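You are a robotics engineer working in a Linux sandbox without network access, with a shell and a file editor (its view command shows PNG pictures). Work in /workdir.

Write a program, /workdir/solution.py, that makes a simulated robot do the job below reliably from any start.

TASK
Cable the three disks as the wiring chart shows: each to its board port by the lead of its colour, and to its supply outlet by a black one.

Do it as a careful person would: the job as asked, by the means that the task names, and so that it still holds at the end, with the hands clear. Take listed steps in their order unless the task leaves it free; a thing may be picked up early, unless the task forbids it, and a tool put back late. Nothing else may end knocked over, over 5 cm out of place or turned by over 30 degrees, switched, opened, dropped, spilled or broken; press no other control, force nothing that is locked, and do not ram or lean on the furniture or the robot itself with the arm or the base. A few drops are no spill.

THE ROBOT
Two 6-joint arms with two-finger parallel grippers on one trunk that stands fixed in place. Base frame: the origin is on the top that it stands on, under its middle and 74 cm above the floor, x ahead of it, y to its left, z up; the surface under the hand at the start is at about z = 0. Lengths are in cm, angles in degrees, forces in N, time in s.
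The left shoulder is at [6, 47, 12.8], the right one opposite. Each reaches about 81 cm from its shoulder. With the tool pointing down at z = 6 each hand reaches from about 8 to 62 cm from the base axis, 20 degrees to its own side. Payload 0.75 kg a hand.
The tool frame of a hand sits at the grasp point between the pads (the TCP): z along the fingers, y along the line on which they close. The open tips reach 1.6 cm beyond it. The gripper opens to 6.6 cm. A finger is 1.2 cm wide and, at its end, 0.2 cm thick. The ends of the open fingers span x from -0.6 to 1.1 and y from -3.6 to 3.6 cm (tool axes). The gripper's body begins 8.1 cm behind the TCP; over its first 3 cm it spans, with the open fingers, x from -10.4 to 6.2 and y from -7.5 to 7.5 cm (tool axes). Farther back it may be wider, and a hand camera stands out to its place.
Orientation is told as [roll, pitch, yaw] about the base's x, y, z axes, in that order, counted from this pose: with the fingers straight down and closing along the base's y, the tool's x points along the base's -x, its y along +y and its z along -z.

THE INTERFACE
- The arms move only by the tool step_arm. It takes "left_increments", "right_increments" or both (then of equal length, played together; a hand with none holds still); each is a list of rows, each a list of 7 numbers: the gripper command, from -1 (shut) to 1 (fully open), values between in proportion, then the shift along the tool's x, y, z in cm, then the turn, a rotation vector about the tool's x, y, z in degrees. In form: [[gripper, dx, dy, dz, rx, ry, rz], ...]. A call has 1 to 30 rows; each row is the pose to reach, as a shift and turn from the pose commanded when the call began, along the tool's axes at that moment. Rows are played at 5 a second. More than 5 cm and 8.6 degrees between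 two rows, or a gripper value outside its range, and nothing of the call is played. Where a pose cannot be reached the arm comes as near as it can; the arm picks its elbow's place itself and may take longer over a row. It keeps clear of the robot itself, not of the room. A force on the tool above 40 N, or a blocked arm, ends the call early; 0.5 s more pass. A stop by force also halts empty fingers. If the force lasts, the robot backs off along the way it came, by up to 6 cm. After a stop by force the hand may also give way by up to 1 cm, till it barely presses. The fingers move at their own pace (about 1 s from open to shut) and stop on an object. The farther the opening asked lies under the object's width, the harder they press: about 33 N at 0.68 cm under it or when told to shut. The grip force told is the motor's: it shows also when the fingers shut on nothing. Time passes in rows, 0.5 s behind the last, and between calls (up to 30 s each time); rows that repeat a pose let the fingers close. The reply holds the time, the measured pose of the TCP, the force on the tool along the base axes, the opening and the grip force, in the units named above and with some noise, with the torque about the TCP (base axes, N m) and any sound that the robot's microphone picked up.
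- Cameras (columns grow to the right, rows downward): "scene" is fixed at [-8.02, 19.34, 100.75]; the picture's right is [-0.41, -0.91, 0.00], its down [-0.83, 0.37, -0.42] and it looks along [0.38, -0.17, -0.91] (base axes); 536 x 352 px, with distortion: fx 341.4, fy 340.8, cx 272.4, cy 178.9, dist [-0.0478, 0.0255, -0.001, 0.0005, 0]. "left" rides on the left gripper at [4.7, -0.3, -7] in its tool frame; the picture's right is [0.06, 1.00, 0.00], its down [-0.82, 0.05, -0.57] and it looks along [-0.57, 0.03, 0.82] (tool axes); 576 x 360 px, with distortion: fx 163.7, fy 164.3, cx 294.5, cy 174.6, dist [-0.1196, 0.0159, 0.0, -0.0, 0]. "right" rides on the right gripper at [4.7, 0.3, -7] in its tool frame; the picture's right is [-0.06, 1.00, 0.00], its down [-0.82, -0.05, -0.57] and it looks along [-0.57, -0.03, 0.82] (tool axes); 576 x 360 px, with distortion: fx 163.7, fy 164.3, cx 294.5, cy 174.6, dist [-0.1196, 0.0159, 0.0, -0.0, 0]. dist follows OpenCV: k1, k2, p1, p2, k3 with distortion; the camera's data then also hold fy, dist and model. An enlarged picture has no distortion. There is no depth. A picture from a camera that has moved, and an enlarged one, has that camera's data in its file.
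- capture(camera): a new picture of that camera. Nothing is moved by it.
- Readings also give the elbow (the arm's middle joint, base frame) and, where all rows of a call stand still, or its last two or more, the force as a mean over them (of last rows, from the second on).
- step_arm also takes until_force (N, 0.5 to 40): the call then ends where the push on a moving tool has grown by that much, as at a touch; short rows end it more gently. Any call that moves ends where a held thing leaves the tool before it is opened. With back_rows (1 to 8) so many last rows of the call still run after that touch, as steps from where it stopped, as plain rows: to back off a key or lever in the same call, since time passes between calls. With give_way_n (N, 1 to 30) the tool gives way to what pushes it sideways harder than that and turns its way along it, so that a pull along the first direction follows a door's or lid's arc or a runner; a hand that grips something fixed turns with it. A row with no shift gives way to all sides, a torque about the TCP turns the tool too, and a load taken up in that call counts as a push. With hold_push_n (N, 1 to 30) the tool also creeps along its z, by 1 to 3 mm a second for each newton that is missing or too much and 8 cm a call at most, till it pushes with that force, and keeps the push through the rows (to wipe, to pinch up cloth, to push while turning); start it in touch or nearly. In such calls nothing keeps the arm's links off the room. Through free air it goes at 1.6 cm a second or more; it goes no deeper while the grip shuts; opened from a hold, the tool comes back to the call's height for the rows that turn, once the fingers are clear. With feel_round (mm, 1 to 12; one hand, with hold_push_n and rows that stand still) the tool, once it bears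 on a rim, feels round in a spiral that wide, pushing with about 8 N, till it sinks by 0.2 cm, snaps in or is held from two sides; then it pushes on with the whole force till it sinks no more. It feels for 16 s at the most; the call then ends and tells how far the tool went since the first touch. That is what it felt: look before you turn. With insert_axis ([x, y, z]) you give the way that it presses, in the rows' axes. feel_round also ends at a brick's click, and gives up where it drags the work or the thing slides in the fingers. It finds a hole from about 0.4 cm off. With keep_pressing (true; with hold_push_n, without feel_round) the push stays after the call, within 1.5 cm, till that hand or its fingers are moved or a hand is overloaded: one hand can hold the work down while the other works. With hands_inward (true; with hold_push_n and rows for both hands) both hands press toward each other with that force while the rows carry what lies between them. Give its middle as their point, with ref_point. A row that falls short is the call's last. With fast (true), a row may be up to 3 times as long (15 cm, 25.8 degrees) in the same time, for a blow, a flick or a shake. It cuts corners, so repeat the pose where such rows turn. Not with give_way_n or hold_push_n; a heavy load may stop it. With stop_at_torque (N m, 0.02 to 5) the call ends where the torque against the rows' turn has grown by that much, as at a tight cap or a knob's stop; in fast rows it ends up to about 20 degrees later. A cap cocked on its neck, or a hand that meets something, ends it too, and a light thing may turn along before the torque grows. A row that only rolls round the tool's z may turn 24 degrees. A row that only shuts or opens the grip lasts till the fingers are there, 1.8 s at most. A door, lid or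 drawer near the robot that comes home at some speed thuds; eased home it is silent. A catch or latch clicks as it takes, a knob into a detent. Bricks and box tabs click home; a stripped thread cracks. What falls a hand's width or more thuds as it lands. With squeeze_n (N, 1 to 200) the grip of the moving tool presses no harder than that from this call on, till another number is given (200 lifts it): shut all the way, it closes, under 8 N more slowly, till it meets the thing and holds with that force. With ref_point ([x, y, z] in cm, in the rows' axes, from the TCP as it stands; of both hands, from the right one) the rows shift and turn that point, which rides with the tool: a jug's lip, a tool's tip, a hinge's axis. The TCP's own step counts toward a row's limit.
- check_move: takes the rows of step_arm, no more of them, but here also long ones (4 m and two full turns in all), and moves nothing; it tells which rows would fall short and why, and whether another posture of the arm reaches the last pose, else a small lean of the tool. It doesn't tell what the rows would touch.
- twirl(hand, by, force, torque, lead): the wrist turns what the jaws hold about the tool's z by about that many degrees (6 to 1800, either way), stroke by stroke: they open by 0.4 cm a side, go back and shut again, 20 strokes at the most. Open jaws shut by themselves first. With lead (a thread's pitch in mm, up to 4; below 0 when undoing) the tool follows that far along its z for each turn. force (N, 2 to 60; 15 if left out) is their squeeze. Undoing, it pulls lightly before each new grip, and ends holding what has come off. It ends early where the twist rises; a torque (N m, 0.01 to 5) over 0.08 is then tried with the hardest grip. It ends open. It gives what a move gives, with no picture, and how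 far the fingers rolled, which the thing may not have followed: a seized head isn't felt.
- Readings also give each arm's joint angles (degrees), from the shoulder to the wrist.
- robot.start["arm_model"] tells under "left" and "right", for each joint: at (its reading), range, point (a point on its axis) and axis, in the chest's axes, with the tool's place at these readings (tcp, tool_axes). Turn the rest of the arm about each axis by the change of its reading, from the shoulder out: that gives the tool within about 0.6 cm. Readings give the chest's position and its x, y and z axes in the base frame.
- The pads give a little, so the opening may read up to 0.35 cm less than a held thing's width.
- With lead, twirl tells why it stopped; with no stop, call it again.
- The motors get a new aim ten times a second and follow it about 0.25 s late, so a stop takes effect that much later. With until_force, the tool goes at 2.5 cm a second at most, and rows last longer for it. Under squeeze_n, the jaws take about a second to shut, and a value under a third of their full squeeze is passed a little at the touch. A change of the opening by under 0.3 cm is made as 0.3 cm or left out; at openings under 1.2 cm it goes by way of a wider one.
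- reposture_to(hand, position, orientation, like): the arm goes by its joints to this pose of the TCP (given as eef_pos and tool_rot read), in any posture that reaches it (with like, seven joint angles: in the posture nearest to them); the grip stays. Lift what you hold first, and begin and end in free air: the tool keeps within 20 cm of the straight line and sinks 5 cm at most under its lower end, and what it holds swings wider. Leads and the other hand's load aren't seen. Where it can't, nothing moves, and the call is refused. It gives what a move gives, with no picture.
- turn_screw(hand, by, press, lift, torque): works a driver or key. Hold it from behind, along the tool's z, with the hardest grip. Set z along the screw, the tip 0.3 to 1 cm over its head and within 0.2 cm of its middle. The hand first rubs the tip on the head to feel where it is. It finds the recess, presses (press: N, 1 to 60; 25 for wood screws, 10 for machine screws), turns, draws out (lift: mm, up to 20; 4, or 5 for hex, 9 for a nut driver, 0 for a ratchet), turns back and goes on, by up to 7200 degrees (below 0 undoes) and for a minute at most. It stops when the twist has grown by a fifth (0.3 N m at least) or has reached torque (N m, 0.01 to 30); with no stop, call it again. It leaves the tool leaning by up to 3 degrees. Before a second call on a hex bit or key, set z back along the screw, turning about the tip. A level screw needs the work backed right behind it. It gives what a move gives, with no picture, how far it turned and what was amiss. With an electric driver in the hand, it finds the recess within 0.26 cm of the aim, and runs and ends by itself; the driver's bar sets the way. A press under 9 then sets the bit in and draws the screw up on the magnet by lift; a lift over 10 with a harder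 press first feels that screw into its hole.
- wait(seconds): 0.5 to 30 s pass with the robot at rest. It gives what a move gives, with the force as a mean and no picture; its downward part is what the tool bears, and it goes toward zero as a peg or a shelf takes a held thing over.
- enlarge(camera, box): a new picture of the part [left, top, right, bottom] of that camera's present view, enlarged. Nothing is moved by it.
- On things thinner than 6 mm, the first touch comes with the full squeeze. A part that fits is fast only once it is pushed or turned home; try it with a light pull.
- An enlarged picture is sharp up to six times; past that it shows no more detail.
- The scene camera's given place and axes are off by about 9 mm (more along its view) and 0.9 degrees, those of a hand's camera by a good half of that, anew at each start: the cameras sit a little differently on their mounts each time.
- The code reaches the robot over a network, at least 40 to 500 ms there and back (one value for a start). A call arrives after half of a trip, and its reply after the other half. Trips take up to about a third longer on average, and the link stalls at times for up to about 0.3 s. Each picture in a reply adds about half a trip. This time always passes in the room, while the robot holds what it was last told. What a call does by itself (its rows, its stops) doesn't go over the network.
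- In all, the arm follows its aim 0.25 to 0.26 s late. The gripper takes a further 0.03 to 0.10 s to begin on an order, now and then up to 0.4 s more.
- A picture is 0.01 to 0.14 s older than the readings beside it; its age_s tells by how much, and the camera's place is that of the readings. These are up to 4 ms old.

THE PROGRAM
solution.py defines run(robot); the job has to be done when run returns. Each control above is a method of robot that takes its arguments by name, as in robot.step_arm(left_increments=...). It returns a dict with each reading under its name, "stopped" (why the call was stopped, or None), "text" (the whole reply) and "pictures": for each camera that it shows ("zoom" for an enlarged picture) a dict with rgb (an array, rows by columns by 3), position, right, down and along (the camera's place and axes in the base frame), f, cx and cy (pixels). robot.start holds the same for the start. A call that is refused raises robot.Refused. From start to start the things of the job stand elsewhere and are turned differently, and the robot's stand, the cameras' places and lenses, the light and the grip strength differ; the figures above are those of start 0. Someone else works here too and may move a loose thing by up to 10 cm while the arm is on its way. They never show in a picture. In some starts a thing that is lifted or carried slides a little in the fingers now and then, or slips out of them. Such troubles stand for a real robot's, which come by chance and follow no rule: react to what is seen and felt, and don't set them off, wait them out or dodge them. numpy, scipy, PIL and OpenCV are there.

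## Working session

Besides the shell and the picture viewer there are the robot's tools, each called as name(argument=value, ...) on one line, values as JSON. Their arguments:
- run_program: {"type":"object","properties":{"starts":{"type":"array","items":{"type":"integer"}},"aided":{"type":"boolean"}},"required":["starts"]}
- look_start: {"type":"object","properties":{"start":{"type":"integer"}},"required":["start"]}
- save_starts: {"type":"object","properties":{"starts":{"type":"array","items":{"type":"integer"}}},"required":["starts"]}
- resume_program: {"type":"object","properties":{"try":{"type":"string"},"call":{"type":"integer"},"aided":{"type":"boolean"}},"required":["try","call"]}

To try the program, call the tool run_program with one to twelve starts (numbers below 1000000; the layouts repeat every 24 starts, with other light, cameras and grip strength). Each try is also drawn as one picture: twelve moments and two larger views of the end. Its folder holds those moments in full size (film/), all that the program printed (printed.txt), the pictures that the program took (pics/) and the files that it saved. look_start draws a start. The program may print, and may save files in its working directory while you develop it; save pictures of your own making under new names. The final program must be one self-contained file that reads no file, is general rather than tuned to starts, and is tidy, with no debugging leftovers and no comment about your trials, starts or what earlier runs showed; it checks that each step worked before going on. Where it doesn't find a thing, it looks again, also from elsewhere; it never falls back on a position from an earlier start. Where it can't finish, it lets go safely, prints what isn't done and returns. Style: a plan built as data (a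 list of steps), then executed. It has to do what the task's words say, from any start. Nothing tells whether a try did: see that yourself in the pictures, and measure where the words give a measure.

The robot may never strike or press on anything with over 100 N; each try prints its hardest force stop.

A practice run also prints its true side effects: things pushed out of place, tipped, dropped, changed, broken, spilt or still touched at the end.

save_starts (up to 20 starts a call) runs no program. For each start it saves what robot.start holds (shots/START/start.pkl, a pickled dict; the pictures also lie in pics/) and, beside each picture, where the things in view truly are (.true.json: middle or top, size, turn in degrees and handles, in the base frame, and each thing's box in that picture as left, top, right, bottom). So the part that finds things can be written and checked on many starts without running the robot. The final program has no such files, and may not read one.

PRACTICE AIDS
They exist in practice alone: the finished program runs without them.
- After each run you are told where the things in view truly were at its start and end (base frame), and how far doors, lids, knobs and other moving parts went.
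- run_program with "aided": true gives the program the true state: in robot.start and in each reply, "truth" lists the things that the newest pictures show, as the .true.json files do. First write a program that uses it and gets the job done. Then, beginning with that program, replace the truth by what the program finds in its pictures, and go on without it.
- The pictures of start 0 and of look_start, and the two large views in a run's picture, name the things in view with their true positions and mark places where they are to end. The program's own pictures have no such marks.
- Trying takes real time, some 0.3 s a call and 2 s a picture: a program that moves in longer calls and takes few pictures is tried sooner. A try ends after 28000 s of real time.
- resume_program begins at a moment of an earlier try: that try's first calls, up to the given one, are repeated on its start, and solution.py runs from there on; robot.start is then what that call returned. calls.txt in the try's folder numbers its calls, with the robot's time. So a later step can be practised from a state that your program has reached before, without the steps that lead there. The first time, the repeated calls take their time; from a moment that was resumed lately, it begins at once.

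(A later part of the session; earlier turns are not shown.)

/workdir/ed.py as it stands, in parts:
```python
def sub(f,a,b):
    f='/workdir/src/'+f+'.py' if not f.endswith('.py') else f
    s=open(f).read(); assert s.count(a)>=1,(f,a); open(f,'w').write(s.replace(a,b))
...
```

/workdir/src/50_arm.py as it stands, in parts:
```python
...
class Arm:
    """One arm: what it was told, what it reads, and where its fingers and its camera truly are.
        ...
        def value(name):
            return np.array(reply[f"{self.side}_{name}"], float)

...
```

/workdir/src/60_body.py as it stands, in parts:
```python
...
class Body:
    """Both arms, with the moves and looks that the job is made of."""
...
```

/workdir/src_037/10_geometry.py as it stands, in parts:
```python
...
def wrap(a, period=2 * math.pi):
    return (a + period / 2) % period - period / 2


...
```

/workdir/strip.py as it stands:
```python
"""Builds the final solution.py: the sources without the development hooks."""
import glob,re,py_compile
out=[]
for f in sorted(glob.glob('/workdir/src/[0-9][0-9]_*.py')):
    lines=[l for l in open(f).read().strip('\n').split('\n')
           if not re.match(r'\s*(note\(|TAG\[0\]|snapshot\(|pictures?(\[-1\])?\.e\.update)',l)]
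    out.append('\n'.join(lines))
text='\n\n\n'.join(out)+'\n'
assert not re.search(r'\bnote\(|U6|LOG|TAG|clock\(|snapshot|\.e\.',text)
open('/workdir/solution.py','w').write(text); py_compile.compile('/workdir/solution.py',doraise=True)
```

```bash
cd /workdir && cat src/80_plugging.py src/90_plan.py src/95_job.py
```

```text
# ---------------------------------------------------------------- plugging in

FORCES = (4, 13, 21, 28, 34, 40)  # newtons
# Where a nose is set down on a socket, try after try; y counts away from the socket next to it.
SPOTS = ((0, 0), (-0.1, 0), (0, 0.9), (0.1, 0), (-0.35, 0.6), (0.35, 0.6), (0, -0.08), (-0.35, -0.3), (0, 0.08))
PLAY = np.array([0.35, 0.7, 0.4, 0.5, 0.6, 0.4]) * DEG  # a joint that has turned so far has taken up its friction
RIM = 0.56  # a plug on a socket's rim stands out by about this much


def way_in(room, arm, end, place):
    """Joint angles from above a socket down to where a plug at this place in the hand is home, or None."""
    hand = room.tray @ end.socket @ inverse(place)
    paths = (straight_to(arm, hand, raised(hand, height)) for height in (13, 9, 5.7))
    path = next((path for path in paths if path is not None), None)
    return path if path is not None and room.clearance({arm: path[-1]}, opening=3.0)[0] > 0.1 else None


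def ways_in(body, end):
    """Choose the slant of the fingers for an end. Returns each arm's way to the socket with it, or None."""
    for end.best_slant in SLANT - np.arange(0, 29, 7) * DEG:
        paths = {arm: way_in(body.room, arm, end, inverse(gripping(end.best_slant))) for arm in body.arms}
        spare = (way_in(body.room, arm, end, inverse(gripping(end.best_slant + 5 * DEG))) for arm in body.arms)
        if any(path is not None for path in spare):
            break
    return paths


def well_held(end):
    """Whether a plug sits in the fingers so that it can be pushed home."""
    tip = apply(inverse(end.place), (0, 0, TIP))
    return -1.1 < tip[0] < 0.6 and -LENGTH < tip[2] < -NOSE - 0.5 and 15 * DEG < end.slant < 78 * DEG


def waiting_postures(room, lead, end, arm, path):
    """Joint angles, best first, in which a hand keeps its end of a lead to the side while the other
    arm goes along path, so that the cable hangs short and ahead of that arm's hand."""
    waiter, anchor, found = end.arm, lead.other(end).anchor({arm: path[-1]})[0], []
    for x, y, z, turn, pitch in itertools.product((4, 1, -2), (12, 15, 18), (4, 8, 12, 15), (0, 35, 70),
                                                  (85, 60) if end.state == "pinched" else (50, 70)):
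        point = anchor + room.tray[:3, :3] @ (x, -waiter.chain.sign * y, z)
        R = pointing(waiter.chain.sign * (90 - turn) * DEG, pitch * DEG)
        for angles in waiter.postures(pose(point - R @ apply(end.place, (0, 0, -LENGTH - STUB)), R))[:1]:
            paths = {arm: path[[0, -1]], waiter: np.array([angles] * 2)}
            margin = min(room.apart(paths).min() - 2.5, room.clearance({waiter: angles})[0] - 2, lead.slack(paths).min())
            if margin > -1:
                merit = 3 * min(margin, 0.7) + min(room.clearance({waiter: angles}, True)[0], 1) / 1.5 + ease(angles)
                merit += min(x, 1) / 3 + math.hypot(y, z - 6) / 4
                found.append((merit - np.abs(angles - waiter.aim).sum() / 3, angles))
    return room.best_first(found)


def carry_between(body, lead, choices):
    """Take both hands to one of choices by stages, so that the cable between them forms no loop that could catch on a hand."""
    for part in (1 / 4, 1 / 3, 1 / 2) * bool(choices):
        stage = lead.stage(choices[0], part)
        now, then, last = body.room.margins({arm: np.array([arm.aim, stage[arm], choices[0][arm]]) for arm in stage}).T
        in_range = all(arm.within(angles) for arm, angles in stage.items())
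        note("stage", in_range, then)
        if in_range and (then > np.minimum(np.minimum(now, last), 0) - 0.8).all() and body.travel(stage, *choices) is not stage:
            return
    body.travel(*choices)


def sight_socket(body, arm, end, plug, error=0.3):
    """The pose that a plug would have when home, as the hand's camera tells it."""
    tray = body.room.tray
    picture = body.look(arm, apply(tray @ end.socket, cube((-3, 0, 0), (3, 9, 4))))
    picture.cover(around(plug, (0.6, end.kind.width / 2 + 0.1, 1.6)))
    seen, share = fit_shape(TRAY, [(picture, picture.camera)], tray, np.array([error] * 3 + [0.6 * DEG] * 3), TRAY_REACHES)
    if share < 0.55:
        seen, share = max((seen, share), refit_tray(picture, tray, 0.5, DEG), key=lambda fit: fit[1])
    picture.e.update(tray=seen)
    note("socket", share, difference(tray @ end.socket, seen @ end.socket) / U6)
    if share < 0.35:
        raise Trouble(f"{end.name} can't be seen")
    return seen @ end.socket


def line_up(body, arm, end):
    """Look at a plug just over its socket, and at that. Returns the pose that it will have when home."""
    body.nudge(arm, raised(body.room.tray @ end.socket, RIM + 1.3) @ inverse(end.place))
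    check_hold(body, end)
    if not well_held(end):
        raise Trouble("the plug has slid in the fingers")
    return sight_socket(body, arm, end, end.plug)


def set_down(body, arm, end, socket):
    """Lower a plug's nose onto a socket.

    The joints come from the same side each time, so the hand misses alike, which is made up for."""
    def angles_for(plug):
        return reach(arm, inverse(arm.miss) @ plug @ inverse(end.place))

    over = raised(socket, RIM + 0.55)
    side = np.where(angles_for(over) - angles_for(socket) > -0.02 * DEG, PLAY, -PLAY)
    for _ in range(4):
        high, hand = angles_for(over), arm.hand_at(arm.aim)
        start = reach(arm, raised(hand, max(arm.hand_at(high)[2, 3] - hand[2, 3], 0)))
        body.play({arm: [start] + [high + side * k for k in (1, 1, 0.6, 0.25, 0)]}, hold=1)
        arm.miss = arm.hand @ inverse(arm.hand_at(arm.aim))
        note("err", difference(over, end.plug) / U6)
        if np.linalg.norm(difference(over, end.plug)[:2]) < 0.04:
            break
    body.play({arm: np.linspace(arm.aim, angles_for(raised(socket, RIM - 0.25)), 4)[1:]})


def press(body, arm, end, force):
    """Push a plug down with a force, the hand keeping its place."""
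    body.play({arm: [arm.aim]}, 3, arm.strain_for(end.place[:3, 3], -UP * force))


def slide_in(body, arm, end, socket):
    """Slide a nose along a socket's rim to the middle, which pushes aside a cable that lies there."""
    for most in (1.2, 0.25, 0.25, 0.2, 0.15, 0.15, 0.15):
        shift = np.clip(socket[:3, 3] - end.plug[:3, 3], -most, most) * (1, 1, 0)
        if np.linalg.norm(shift) < 0.12:
            return
        goal = reach(arm, shifted(arm.hand_at(arm.aim), shift))
        body.play({arm: np.linspace(arm.aim, goal, 3 + round(6 * most))[1:]}, 1, arm.strain)
        note("slide", difference(socket, end.plug) / U6, arm.force)


def push(body, arm, end, socket, spot):
    """Push a plug harder and harder, unless it stands on the socket's rim. Tells whether it has snapped home."""
    snaps, before = body.heard["snap"], -math.inf
    set_down(body, arm, end, socket @ pose(spot))
    for force in FORCES:
        stopped = not attempt(press, body, arm, end, force)
        note("push", force, difference(socket, end.plug) / U6, arm.force)
        x, y, depth = difference(socket, end.plug)[:3]
        if stopped or body.heard["snap"] > snaps or depth < min(before, -RIM) + 0.04:
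            break
        if force == FORCES[0] and math.hypot(x, y) > 0.25:
            slide_in(body, arm, end, socket)
        before = depth
    return body.heard["snap"] > snaps


def draw_out(body, arm, end, socket):
    """Pull a plug up, harder and harder, till it is clear of its socket."""
    out = -difference(socket, end.plug)[2]
    body.glide(arm, raised(arm.hand_at(arm.aim), max(RIM + 0.6 - out, 0.5)), speed=0.6)
    for force in (8, 16, 24, 31):
        note("pull", force, difference(socket, end.plug) / U6, arm.force)
        if -difference(socket, end.plug)[2] > RIM + 0.15:
            return
        press(body, arm, end, -force)
    if -difference(socket, end.plug)[2] < RIM + 0.15:
        raise Trouble(f"the plug doesn't come out of {end.name}")


def standing_out(body, arm, end, socket):
    """By how much a plug stands out of its socket, as the hand's camera sees it. Where that can't be
    measured, the less it shows there the more it is taken to stand out."""
    picture, kind = body.look(arm, around(socket, (0.6, 3.2, 3.2))), end.kind.sunk()
    place, share = refit_plug(picture, end.colour, kind, end.plug, HELD_SPREAD, 0.6)
    picture.cover(around(place, (0.6, kind.width / 2 + 0.1, 1.5)))
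    tray, seen = fit_shape(TRAY, [(picture, picture.camera)], socket @ inverse(end.socket),
                           np.array([0.3] * 3 + [0.3 * DEG] * 3), (14, *TRAY_REACHES))
    eye, shoulder = apply(inverse(tray @ end.socket), [picture.camera[:3, 3], apply(place, (kind.thickness / 2, 0, -NOSE))])
    shoulder += (eye - shoulder) * (kind.thickness / 2 - shoulder[0]) / (eye - shoulder)[0]
    picture.e.update(tray=tray, socket=end.socket, given=socket)
    note("stands out", share, seen, shoulder + (0, 0, NOSE), difference(end.plug, place) / U6, difference(socket, tray @ end.socket)[:3])
    face = picture.project(apply(tray @ end.socket, grid((kind.thickness / 2, 0, -1.9), (0, 0.6, 0.8), 0.1)))
    if end.colour != "black" and sample(colour_masks(picture)[end.colour], face[None]).mean() < 0.1:
        share = min(share, 0.45)
    out = -shoulder[2] - NOSE
    return out if share > 0.5 and abs(shoulder[1]) < 0.2 and out > -0.32 else 0.9 - 0.8 * share


def insert(body, arm, end):
    """Try spot after spot on a socket till the plug snaps home. Returns its pose then."""
    for x, y in SPOTS:
        socket = line_up(body, arm, end)
        note("spot", (x, y))
        if push(body, arm, end, socket, (x, -y if end.kind is WIDE else y, 0)):
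            attempt(press, body, arm, end, 1)
            return socket
        draw_out(body, arm, end, socket)
    raise Trouble(f"the plug doesn't go into {end.name}")


def plug_in(body, lead, end, arm):
    """Put a plug into its socket and let go; the other hand follows if it has the other end."""
    room, other = body.room, lead.other(end)
    path = way_in(room, arm, end, end.place)
    if path is None:
        end.state = "lifted"
        raise Trouble(f"the {arm.side} arm can't reach {end.name}")
    if other.arm:
        for each in lead.ends:
            if each.state == "held" and each.plug[2, 2] > 0.3:
                turn_over(body, lead, each, each.arm)
        path = way_in(room, arm, end, end.place)
        carry_between(body, lead, [{arm: path[0], other.arm: angles} for angles in waiting_postures(room, lead, other, arm, path)[:5]])
    else:
        body.travel({arm: path[0]})
    note("above", [(each.state, apply(inverse(room.tray), each.anchor({})[0])) for each in lead.ends])
    check_tray(body)
    end.become("seated", None, insert(body, arm, end))
    room.wiring += lead.arch() * lead.fitted
    withdraw(body, arm, end.kind.width + 0.6, *((4, 11) if end is lead.ends[0] else (8, 3)))
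    rest(body, arm)


def unplug(body, lead, end, arm):
    """Pull a plug out of its socket again and lift it, so that the other end hangs from it.

    The hand comes down from above, so that the cable doesn't get to lie on it."""
    room, grip = body.room, gripping(end.best_slant)
    rest(body, body.other(arm))
    arm.opening = end.kind.width + 1.0
    path = way_in(room, arm, end, inverse(backed(grip, 3)))
    if path is None:
        raise Trouble(f"the {arm.side} arm can't reach {end.name}")
    body.travel({arm: path[0]})
    check_tray(body)
    body.nudge(arm, backed(room.tray @ end.socket @ grip, 3))
    place = sight_socket(body, arm, end, end.place)
    for distance in (1.5, 0.5, 0):
        body.nudge(arm, backed(place @ grip, distance), speed=0.6)
    body.grip(arm, 0)
    check_grip(arm, end.kind, "held")
    end.become("held", arm, inverse(arm.hand) @ place)
    if not attempt(draw_out, body, arm, end, place) and body.heard["snap"] - body.heard["pop"] > len(body.seated()):
        end.become("seated", None, place)
        raise Trouble(f"the plug is still in {end.name}")
    lead.other(end).become("hanging")
    draw_clear(body, arm)
    check_hold(body, end)


# ---------------------------------------------------------------- the plan

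Step = collections.namedtuple("Step", "action end arm details", defaults=((),))
# Ways to grip a plug on the table: the fingers' slant, and whether the camera is turned toward the cable.
TABLE_GRIPS = ((50, False), (58, False), (68, False), (46, False), (75, False), (90, False), (90, True), (112, True), (130, True))


def room_on_table(room, arm, path, opening):
    """By how much an open hand that goes along path keeps clear of the things on the table."""
    centres, radii = spheres(arm, path, opening)
    return (room.distances(centres, True) - radii).min() if (centres[..., 2] - radii).min() > -0.4 else -1.0


def ways_to_pick(body, lead):
    """The steps that pick up one of the plugs seen, each with its cost. A plug gripped askew turns on the table."""
    room = body.room
    for plug, arm, (slant, turned), skew in itertools.product(body.plugs, body.arms, TABLE_GRIPS, (0, 16, -16)):
        square = gripping(slant * DEG, plug.kind.thickness / 2 - 0.07 - 0.52 * abs(math.cos(slant * DEG)), turned, 2.2)
        grip = pose(PADS, rot((skew * DEG, 0, 0))) @ pose(-PADS) @ square
        path = approach(arm, plug.place @ grip)
        if path is None or arm.track([raised(plug.place @ grip, 5)], path[-1]) is None:
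            continue
        margin = room_on_table(room, arm, path, plug.kind.width + 1.4)
        cost = 5 + abs(slant - 50) / 40 + abs(skew) / 10 - ease(path) - min(margin, 3) / 2 - 3 * min(plug.score, 0.6)
        cost += 50 * np.clip(plug.crowding - 0.11, 0, 0.25)
        for end in lead.ends:
            if end.kind is plug.kind and margin > 0.5:
                usable = slant == 50 or (slant < 70 and way_in(room, arm, end, inverse(square)) is not None)
                yield room.vaguely(cost), Step(pick, end, arm, (plug, grip, "held" if usable else "lifted"))


def ways_to_drag(body, lead):
    """The steps, best first, that draw a lead into the open by one of the handles seen."""
    room, found = body.room, []
    for (point, azimuth, opening), arm, turn, pitch in itertools.product(body.handles, body.arms, (0, math.pi), (0, 30 * DEG)):
        hand = backed(pose((*point[:2], 0.6 * math.sin(pitch)), pointing(azimuth + turn, pitch)), TIP)
        path = approach(arm, hand)
        if path is None or room_on_table(room, arm, path, opening) < 0.5:
            continue
        for shift in (12 * heading(k * 45 * DEG) for k in range(8)):
            goal = point + shift
            merit = min(room.distances(goal), goal[0] - TABLE_EDGE - 3, 42 - np.linalg.norm(goal - room.tray[:3, 3]), 14)
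            found.append(((merit - min(room.distances(point), 8) / 2) / 2 - pitch, (path[-1], arm, hand, shift, opening)))
    for angles, arm, hand, shift, opening in room.best_first(found):
        way = arm.track([raised(hand, 3), raised(shifted(hand, shift), 3)], angles)
        if way is not None and room_on_table(room, arm, way, opening) > 0.5:
            yield Step(drag, lead.ends[0], arm, (hand, shift, opening))


def cheapest_steps(body, lead):
    """The cheapest list of steps that gets both ends of a lead from where they are into their sockets.

    There may be none."""
    paths = {(arm, end): path for end in lead.ends for arm, path in ways_in(body, end).items()}

    def moves(states):
        """Each step that can come next, with its cost and the new states of the ends that it changes."""
        free = [arm for arm in body.arms if all(arm is not holder for _, holder in states.values())]
        if all(state == "lying" for state, _ in states.values()):
            for cost, step in ways_to_pick(body, lead):
                yield cost, step, {step.end: (step.details[2], step.arm), lead.other(step.end): ("hanging", None)}
        for end, (state, arm) in states.items():
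            other = states[lead.other(end)][0]
            for taker in free:
                if state == "hanging":
                    yield 2, Step(take, end, taker), {end: ("held", taker)}
                if state == "pinched":
                    yield 2, Step(hand_over, end, taker, ("held",)), {end: ("held", taker)}
                if state == "held" or (state == "lifted" and end.arm is arm and abs(end.slant) < 95 * DEG):
                    yield 3, Step(hand_over, end, taker, ("pinched",)), {end: ("pinched", taker)}
                if state == "seated" and other == "loose" and paths[taker, end] is not None:
                    yield (2 - 3 * ease(paths[taker, end]), Step(unplug, end, taker),
                           {end: ("held", taker), lead.other(end): ("hanging", None)})
            if arm and other in ("held", "lifted", "pinched"):
                yield 3, Step(let_go, end, arm), {end: ("hanging", None)}
            if arm and other == "seated":
                yield 12, Step(let_go, end, arm), {end: ("loose", None)}
            if state == "held" and other in ("held", "pinched", "seated") and paths[arm, end] is not None:
                cost = 1 - 3 * ease(paths[arm, end]) + 6 * (other != "seated" and end is lead.ends[1])
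                yield cost, Step(plug_in, end, arm), {end: ("seated", None)}

    open_plans, visited = [(0.0, {end: (end.state, end.arm) for end in lead.ends}, [])], []
    while open_plans:
        open_plans.sort(key=lambda plan: -plan[0])
        total, states, steps = open_plans.pop()
        if all(state == "seated" for state, _ in states.values()):
            return steps
        if states not in visited:
            visited.append(states)
            open_plans += [(total + cost + 0.7 * lead.failures[step[:3]] ** 2, {**states, **changes}, steps + [step])
                           for cost, step, changes in moves(states)]
    return []


def plan_lead(body, lead):
    """The next steps for a lead. One that can't be picked off the table where it lies is drawn elsewhere."""
    steps = cheapest_steps(body, lead)
    if lead.lying and (not steps or lead.failures[pick] > 1):
        lead.failures[pick] = 0
        steps = list(itertools.islice(ways_to_drag(body, lead), 1)) or steps
    if not steps:
        raise Trouble("there is no way to fit it")
    return steps


# ---------------------------------------------------------------- the job

TRIES, PATIENCE = 9, 3000  # tries at one lead in a round; seconds after which nothing is tried again
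# Disks and kinds of lead, in the order in which standing cables are least in the hands' way.
ORDER = ((2, "data"), (3, "data"), (3, "power"), (2, "power"), (1, "power"), (1, "data"))


def free_hand(body, arm):
    """Open a hand that has nothing to hold, and take it out of the way."""
    if arm.opening < OPEN:
        attempt(withdraw, body, arm, max(arm.opening, arm.width + 1.0))
    attempt(rest, body, arm)


def take_stock(body, lead):
    """Find out what the hands still hold after a trouble. A plug that is felt but not seen is given up the third time."""
    body.wait(1)
    for end in lead.ends:
        if end.arm and not attempt(check_hold, body, end):
            lead.failures[end] += 1
            if lead.failures[end] > 2 or not attempt(check_grip, end.arm, end.kind, end.state):
                lead.failures[end] = 0
                end.become("hanging")
        elif end.state == "held" and not well_held(end):
            end.state = "lifted"
    lead.settle()
    for arm in body.arms:
        if all(end.arm is not arm for end in lead.ends):
            free_hand(body, arm)
    attempt(check_tray, body)
    for end in lead.ends:
        if lead.other(end).state == "hanging" and end.plug[2, 3] > DISK_TOP and body.room.distances(
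                end.anchor({})[0] * (1, 1, 0) + 5 * UP, True) < 3:
            attempt(draw_clear, body, end.arm)


def put_down(body, lead):
    """Lay down whatever the hands hold of a lead; one that hangs free is laid out along the table."""
    for end in lead.ends:
        arm = end.arm
        if arm and lead.other(end).state != "hanging":
            attempt(let_go, body, lead, end, arm)
        elif arm and attempt(body.travel, *({arm: angles} for angles in dangling(body, end))):
            hand = arm.hand_at(arm.aim)
            sides = sorted(np.arange(-24, 25, 6), key=lambda y: abs(abs(y - hand[1, 3]) - 20))
            attempt(carry, body, arm, ([pose((hand[0, 3], y, z), hand[:3, :3])] for z in (6, 10, 15) for y in sides))
        if end.arm:
            end.become("hanging")
            free_hand(body, arm)
    lead.settle()


def fit_lead(body, key):
    """Get both ends of a lead into their sockets, planning anew after each trouble.

    Where one step fails again and again, the lead is laid down and begun afresh."""
    room, lead = body.room, body.leads[key]
    room.lead, room.wiring = lead, [box for other in body.leads.values() if other.fitted for box in other.arch()]
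    for room.doubt in range(TRIES):
        if lead.fitted or (body.time > PATIENCE and lead.failures):
            break
        step = Step(scan_table, None, None)
        try:
            if lead.lying:
                scan_table(body, lead.colour, (0, 0, 35, -35)[room.doubt % 4])
            for step in plan_lead(body, lead):
                note(step.action.__name__.upper(), step.arm.side, step.end.name, len(LOG), clock()); TAG[0] = step.action.__name__
                step.action(body, lead, step.end, step.arm, *step.details)
                snapshot(body)
        except Trouble as trouble:
            print(f"{lead.name}: {trouble}")
            snapshot(body, True)
            lead.failures.update([step[:3], step.action])
            take_stock(body, lead)
            if lead.failures[step[:3]] % 3 == 0 and all(end.state != "seated" for end in lead.ends):
                put_down(body, lead)
    put_down(body, lead)
    room.lead, room.doubt = None, 0


def inspect(body):
    """Look at each plug that was put in, to see that it is still home. One that isn't counts as loose again.

    For each plug that was heard to pop out unasked, one that looks doubtful does so too."""
    room, ends, doubts = body.room, body.seated(), collections.defaultdict(list)
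    if body.heard == body.inspected:
        return
    TAG[0] = "inspect"
    rest(body, *body.arms)
    check_tray(body)
    for arm in body.arms:
        rest(body, body.other(arm))
        own = sorted((end for end in ends if (end.socket[1, 3] > 0) == (arm is body.left)), key=lambda end: tuple(end.socket[:2, 3]))
        for turn, end in itertools.product((15, 35, -10, 50), own):
            azimuth = yaw_of(room.tray) + arm.chain.sign * turn * DEG
            if min(doubts[end], default=1) > 0.15 and watch(body, arm, middle_of(end.place), azimuth, 52 * DEG, 22, (0, -10, 10)):
                doubts[end].append(standing_out(body, arm, end, room.tray @ end.socket))
                note("INSPECT", end.name, len(LOG), doubts[end][-1])
    popped = len(ends) - body.heard["snap"] + body.heard["pop"]
    for rank, end in enumerate(sorted(ends, key=lambda end: -min(doubts[end], default=0))):
        if min(doubts[end], default=0) > (0.15 if rank < popped else 0.58):
            print(f"The plug has come out of {end.name}.")
            end.become("loose")
    for lead in body.leads.values():
        lead.settle()
    body.heard["pop"] = body.heard["snap"] - len(body.seated())
    body.inspected = body.heard.copy()


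def survey(body):
    """Find the tray, correct the arms' models and read the chart."""
    rest(body, *body.arms)
    locate_tray(body)
    for arm in (body.right, body.left):
        learn_arm(body, arm)
    check_tray(body)
    body.leads = leads_for(body.room, study_chart(body))


def clear_hands(body):
    for arm in body.arms:
        free_hand(body, arm)


ROUND = [*((fit_lead, key) for key in ORDER), (inspect,)]  # later rounds do only what is left to do
JOB = [(survey,), *ROUND, *ROUND, *ROUND, (clear_hands,)]


def run(robot):
    body = Body(robot)
    for action, *arguments in JOB:
        if not any(attempt(action, body, *arguments) for _ in range(3)) and not body.leads:
            print("No lead is fitted.")
            return
    for lead in body.leads.values():
        if not lead.fitted:
            print(f"Not done: {lead.name}.")
```

```bash
cd /workdir && export OMP_NUM_THREADS=1 && cat xlib.py wd.py && grep -n "wrap(\|\.force" src/*.py | cut -c1-150; (timeout 300 python3 sim2.py "(4,)" 1 > s1.txt 2>&1 & timeout 300 python3 sim2.py "(15,)" 2 > s2.txt 2>&1; wait; cut -c1-200 s1.txt | tail -30; cut -c1-200 s2.txt | tail -30)
```

```text
import pickle,time,os
np.set_printoptions(precision=2,suppress=True,linewidth=200)
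LOG=[]; TAG=['']; NOW=[0.0]; BODY=[None]; T0=time.time()
U6=np.array([1,1,1,DEG,DEG,DEG])
def clock(): return f't={NOW[0]:.0f} real={time.time()-T0:.0f} cpu={time.process_time():.0f}'
_call=Body.call
def call(self,control,**a):
    BODY[0]=self; r=_call(self,control,**a); NOW[0]=r.get('t',NOW[0]); self.last=r; CALLS[0]+=1
    for l in r['text'].split('\n'):
        if l.startswith('heard'): (note if l=='heard: snap' else print)(l,TAG[0])
    if NOW[0]>CAP: raise Enough
    return r
class Enough(BaseException): pass
CAP=2400
Body.call=call
_look=Body.peer
def look(self,arm,*a,**k):
    p=_look(self,arm,*a,**k)
    LOG.append(dict(side=arm.side,reading=arm.reading,joints=arm.joints,width=arm.width,camera=p.camera,hand=arm.hand,t=NOW[0],
        data=dict(png=cv2.imencode('.png',np.asarray(p.rgb,np.uint8))[1],f=p.f,cx=p.centre[0],cy=p.centre[1]),covered=np.packbits(p.covered),tag=TAG[0],truth=self.last.get('truth')))
    p.e=LOG[-1]; return p
Body.peer=look
LAY=[None]
def dump(body,name='log.pkl'):
    pickle.dump(dict(log=LOG,tray=body.room.tray,chart=body.room.chart,layout=LAY[0],arms={a.side:dict(offsets=a.offsets,bend=a.bend,mount=a.mount,given=a.given_mount) for a in body.arms}),open(name,'wb'))
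NOTES=open('notes.txt','w'); _print=print; CALLS=[0]
def note(*a): _print(f'{NOW[0]:.0f}/{CALLS[0]}/{len(LOG)}',*[round(float(x),2) if isinstance(x,(float,np.floating)) else x for x in a],file=NOTES,flush=True)
def print(*a): note('!!',*a); _print(f'{NOW[0]:.0f}',*[str(x).replace('the ','').replace(' socket of','')[:150] for x in a])
def snapshot(body,trouble=False):
    lens=body.robot.start['pictures']['scene']; p=apply(inverse(camera_pose(lens)),apply(body.room.tray,(-4,0,10))); u,v=p[:2]/p[2]*lens['f']+(lens['cx'],lens['cy'])
    u,v=np.clip(u,140,396),np.clip(v,92,260)
    r=body.robot.enlarge(camera='scene',box=[u-140,v-92,u+140,v+92]); CALLS[0]+=1
    cv2.imwrite(f'snap_{NOW[0]:04.0f}_{TAG[0]}.jpg',np.asarray(r['pictures']['zoom']['rgb'],np.uint8)[...,::-1])
    note('TRUTH',' '.join(t['name'][:3]+':'+','.join(f'{x:.0f}' if k<2 else f'{x:.1f}' for k,x in enumerate(apply(inverse(body.room.tray),t['centre']))) for t in r.get('truth') or [] if 'plug' in t['name']))
_refit=refit_plug
def refit_plug(picture,colour,kind,guess,spread,error):
    r=_refit(picture,colour,kind,guess,spread,error); picture.e.update(kind=kind.name,sunk=len(kind.outlines)==1,guess=guess,place=r[0],share=r[1],colour=colour); return r
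_scan=scan_table
def scan_table(body,*a):
    TAG[0]='scan'; _scan(body,*a)
    note('SCAN',clock(),[(p.colour[:3]+p.kind.name[0],round(p.score,2),round(float(p.crowding),2),*middle_of(p.place)[:2].round().tolist()) for p in body.plugs])
    if LAY[0] is None:
        LAY[0]=(body.room.tray,body.room.chart,[]); note('TRAY',body.room.tray[:3,3],yaw_of(body.room.tray)/DEG)
    LAY[0][2].extend((p.score,p.colour,p.kind.name,p.place) for p in body.plugs)
_run=run
def run(robot):
    watchdog(4900)
    try: _run(robot)
    except (Enough,KeyboardInterrupt): print('ENOUGH')
    finally: print('END',clock(),dict(BODY[0].heard)); dump(BODY[0])


import threading,os,_thread,sys
def watchdog(limit):
    def bark():
        threading.Event().wait(limit); sys.stdout.write('WATCHDOG\n'); sys.stdout.flush(); _thread.interrupt_main()
        threading.Event().wait(60); os._exit(1)
    threading.Thread(target=bark,daemon=True).start()
src/10_geometry.py:106:def wrap(a, period=2 * math.pi):
src/50_arm.py:73:        self.width, self.force = float(value("gripper_width")), value("contact_force")
src/75_taking.py:135:    note("at grasp", difference(place @ grip, arm.hand) / U6, arm.force)
src/75_taking.py:300:                note("hanging", found[0], middle_of(found[1]) - middle, found[1][:3, 2], wrap(yaw_of(found[1]) - azimuth, math.pi
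src/80_plugging.py:121:        note("slide", difference(socket, end.plug) / U6, arm.force)
src/80_plugging.py:130:        note("push", force, difference(socket, end.plug) / U6, arm.force)
src/80_plugging.py:145:        note("pull", force, difference(socket, end.plug) / U6, arm.force)

0 yellow:  pick-l1  take-r0
   ! yellow lead from data disk 2 to board port 2: injected hold  plug_i-r0  plug_i-l1
146 blue:  pick-l1  take-r0  plug_i-r0  plug_i-l1
306 black:  pick-r1  hand_o-l1  take-r0  plug_i-r0  hand_o-r1
   ! black lead from power disk 3 to supply outlet 3: injected hold  hand_o-r1
   ! black lead from power disk 3 to supply outlet 3: injected hold  hand_o-r1
   ! black lead from power disk 3 to supply outlet 3: injected stop  hand_o-r1
   ! <lambda>: injected hold  plug_i-r1
   ! black lead from power disk 3 to supply outlet 3: injected hold
   ! <lambda>: injected hold  plug_i-r1
   ! black lead from power disk 3 to supply outlet 3: injected hold  plug_i-r1
561 black:  pick-r1  take-l0  plug_i-l0  plug_i-r1
   ! black lead from power disk 2 to supply outlet 2: injected hold  plug_i-r1
740 black:  pick-r1  take-l0  plug_i-l0  plug_i-r1
892 red:  pick-l1  hand_o-r1
   ! <lambda>: injected hold  take-l0  plug_i-l0  hand_o-l1
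   ! <lambda>: injected hold
   ! red lead from data disk 1 to board port 1: injected hold  hand_o-l1
   ! red lead from data disk 1 to board port 1: injected grip  hand_o-l1  plug_i-l1
   ! red lead from data disk 1 to board port 1: injected hold  plug_i-l1
   ! The plug has come out of supply outlet 1.
   ! The plug has come out of data disk 2.  unplug-l1
   ! yellow lead from data disk 2 to board port 2: injected stop  unplug-l1  take-r0  plug_i-r0  plug_i-l1  unplug-l0  take-r1
   ! black lead from power disk 1 to supply outlet 1: injected hold  plug_i-l0  plug_i-r1
   ! The plug has come out of power disk 1.  unplug-r1  take-l0
   ! black lead from power disk 1 to supply outlet 1: injected hold  plug_i-l0  plug_i-r1
   ! The plug has come out of power disk 3.
   ! Not done: black lead from power disk 3 to supply outlet 3.
== layout 4 time 1655 real 44 [True, True, True, True, True, False]
   ! black lead from power disk 2 to supply outlet 2: injected hold  plug_i-r0
   ! black lead from power disk 2 to supply outlet 2: injected hold
   ! <lambda>: injected hold
   ! <lambda>: injected grip  take-r0
   ! black lead from power disk 2 to supply outlet 2: injected hold
   ! <lambda>: injected hold
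   ! <lambda>: injected grip
   ! <lambda>: injected hold  hand_o-r1  take-l0  plug_i-l0
   ! black lead from power disk 2 to supply outlet 2: injected hold  plug_i-l0
   ! black lead from power disk 2 to supply outlet 2: injected hold
   ! <lambda>: injected hold
   ! <lambda>: injected grip  take-r1  plug_i-l0  plug_i-r1
   ! The plug has come out of power disk 1.
   ! The plug has come out of data disk 2.  unplug-r1
   ! yellow lead from data disk 2 to board port 2: injected grip  unplug-l1  take-r0  plug_i-r0
   ! yellow lead from data disk 2 to board port 2: injected hold  plug_i-r0  plug_i-l1
2736 blue:  pick-l1  take-r0
   ! blue lead from data disk 3 to board port 3: injected hold
   ! <lambda>: injected hold
   ! <lambda>: injected grip  take-l1  plug_i-r0  plug_i-l1
   ! blue lead from data disk 3 to board port 3: injected hold  plug_i-l1
   ! blue lead from data disk 3 to board port 3: injected hold  plug_i-l1  unplug-r1  take-l0  plug_i-l0
   ! black lead from power disk 1 to supply outlet 1: injected hold
   ! inspect: injected stop
   ! The plug has come out of board port 2.
   ! The plug has come out of supply outlet 3.
   ! Not done: black lead from power disk 1 to supply outlet 1.
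   ! Not done: yellow lead from data disk 2 to board port 2.
   ! Not done: black lead from power disk 3 to supply outlet 3.
== layout 15 time 3188 real 99 [True, False, False, True, True, False]
```

```bash
cd /workdir && export OMP_NUM_THREADS=1 && python3 - <<'E'
from ed import *
sub('src/10_geometry.py','''def wrap(a, period=2 * math.pi):
    return (a + period / 2) % period - period / 2


''','')
sub('src/50_arm.py','''self.width, self.force = float(value("gripper_width")), value("contact_force")''','''self.width = float(value("gripper_width"))''')
s=open('xlib.py').read()
s=s.replace("_call=Body.call\n","""def wrap(a, period=2 * math.pi): return (a + period / 2) % period - period / 2
_read=Arm.read
def read(self,reply): _read(self,reply); self.force=np.array(reply[self.side+'_contact_force'],float)
Arm.read=read
_call=Body.call
""",1)
open('xlib.py','w').write(s)
E
cat dev.py | head -30; python3 strip.py && python3 chk.py; ./build.sh wd.py xlib.py && cp -r src src_038
```

```text
import glob,pickle,json,sys,time
exec(''.join(open(f).read() for f in sorted(glob.glob('/workdir/src/[0-9][0-9]_*.py'))))
from mont import mont
np.set_printoptions(precision=2,suppress=True,linewidth=200)
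def campose(c): return pose(c['position'],Rotation.from_matrix(np.array([c['right'],c['down'],c['along']]).T).as_matrix())
def readpose(o,side): return pose(o[side+'_eef_pos'],Rotation.from_euler('xyz',o[side+'_tool_rot'],degrees=True).as_matrix()@np.diag([-1.,1,-1]))
def loadpic(f):
    c=json.load(open(f[:-4]+'.json')); c['rgb']=cv2.imread(f)[...,::-1].copy(); return Picture(c,campose(c))
def overlay(pic,items,k=1.0,gamma=0.6):
    im=cv2.resize(((pic.rgb[...,::-1]/255.)**gamma*255).astype(np.uint8),None,fx=k,fy=k,interpolation=cv2.INTER_CUBIC)
    for j,(shape,place) in enumerate(items):
        for u,v in ((shape.marks(pic,place,3)[1]+0.5)*k-0.5).round().astype(int): im[v,u]=[(255,0,255),(255,255,0),(0,255,0)][j%3]
    return im
class FakeRobot:
    def __init__(s,n): s.start=pickle.load(open(f'/workdir/shots/{n%24}/start.pkl','rb'))
def load_survey(d,n):
    o=pickle.load(open(d+'/survey.pkl','rb')); body=Body(FakeRobot(n)); body.room.tray=o['tray']; pics=[]
    for a in body.arms:
        m=o['arms'][a.side]; a.offsets,a.bend,a.mount,a.given_mount=m['offsets'],m['bend'],m['mount'],m['given']
    for e in o['log']:
        a=getattr(body,e['side']); p=Picture(e['data'],a.truly(e['reading'],e['joints'])@a.mount); p.tag=e['tag']; p.side=e['side']; p.e=e
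        p.covered=np.unpackbits(e['covered'])[:p.covered.size].reshape(p.covered.shape); pics.append(p)
    return o,body,pics
def covshow(im,p):
    k=im.shape[0]/p.covered.shape[0]; c,_=cv2.findContours(p.covered.copy(),cv2.RETR_LIST,cv2.CHAIN_APPROX_SIMPLE); cv2.drawContours(im,[(x*k).astype(np.int32) for x in c],-1,(255,255,0),1); return im
def load_log(d,n,name='log.pkl'):
    o=pickle.load(open(d+'/'+name,'rb')); body=Body(FakeRobot(n)); body.room.tray=o['tray']; pics=[]
    for a in body.arms:
        m=o['arms'][a.side]; a.offsets,a.bend,a.mount,a.given_mount=m['offsets'],m['bend'],m['mount'],m['given']
    for e in o['log']:
twice []
undefined ['count', 'side', 'tilt', 'twist', 'x']
unused ['run']
unused methods []
unread attrs []
```

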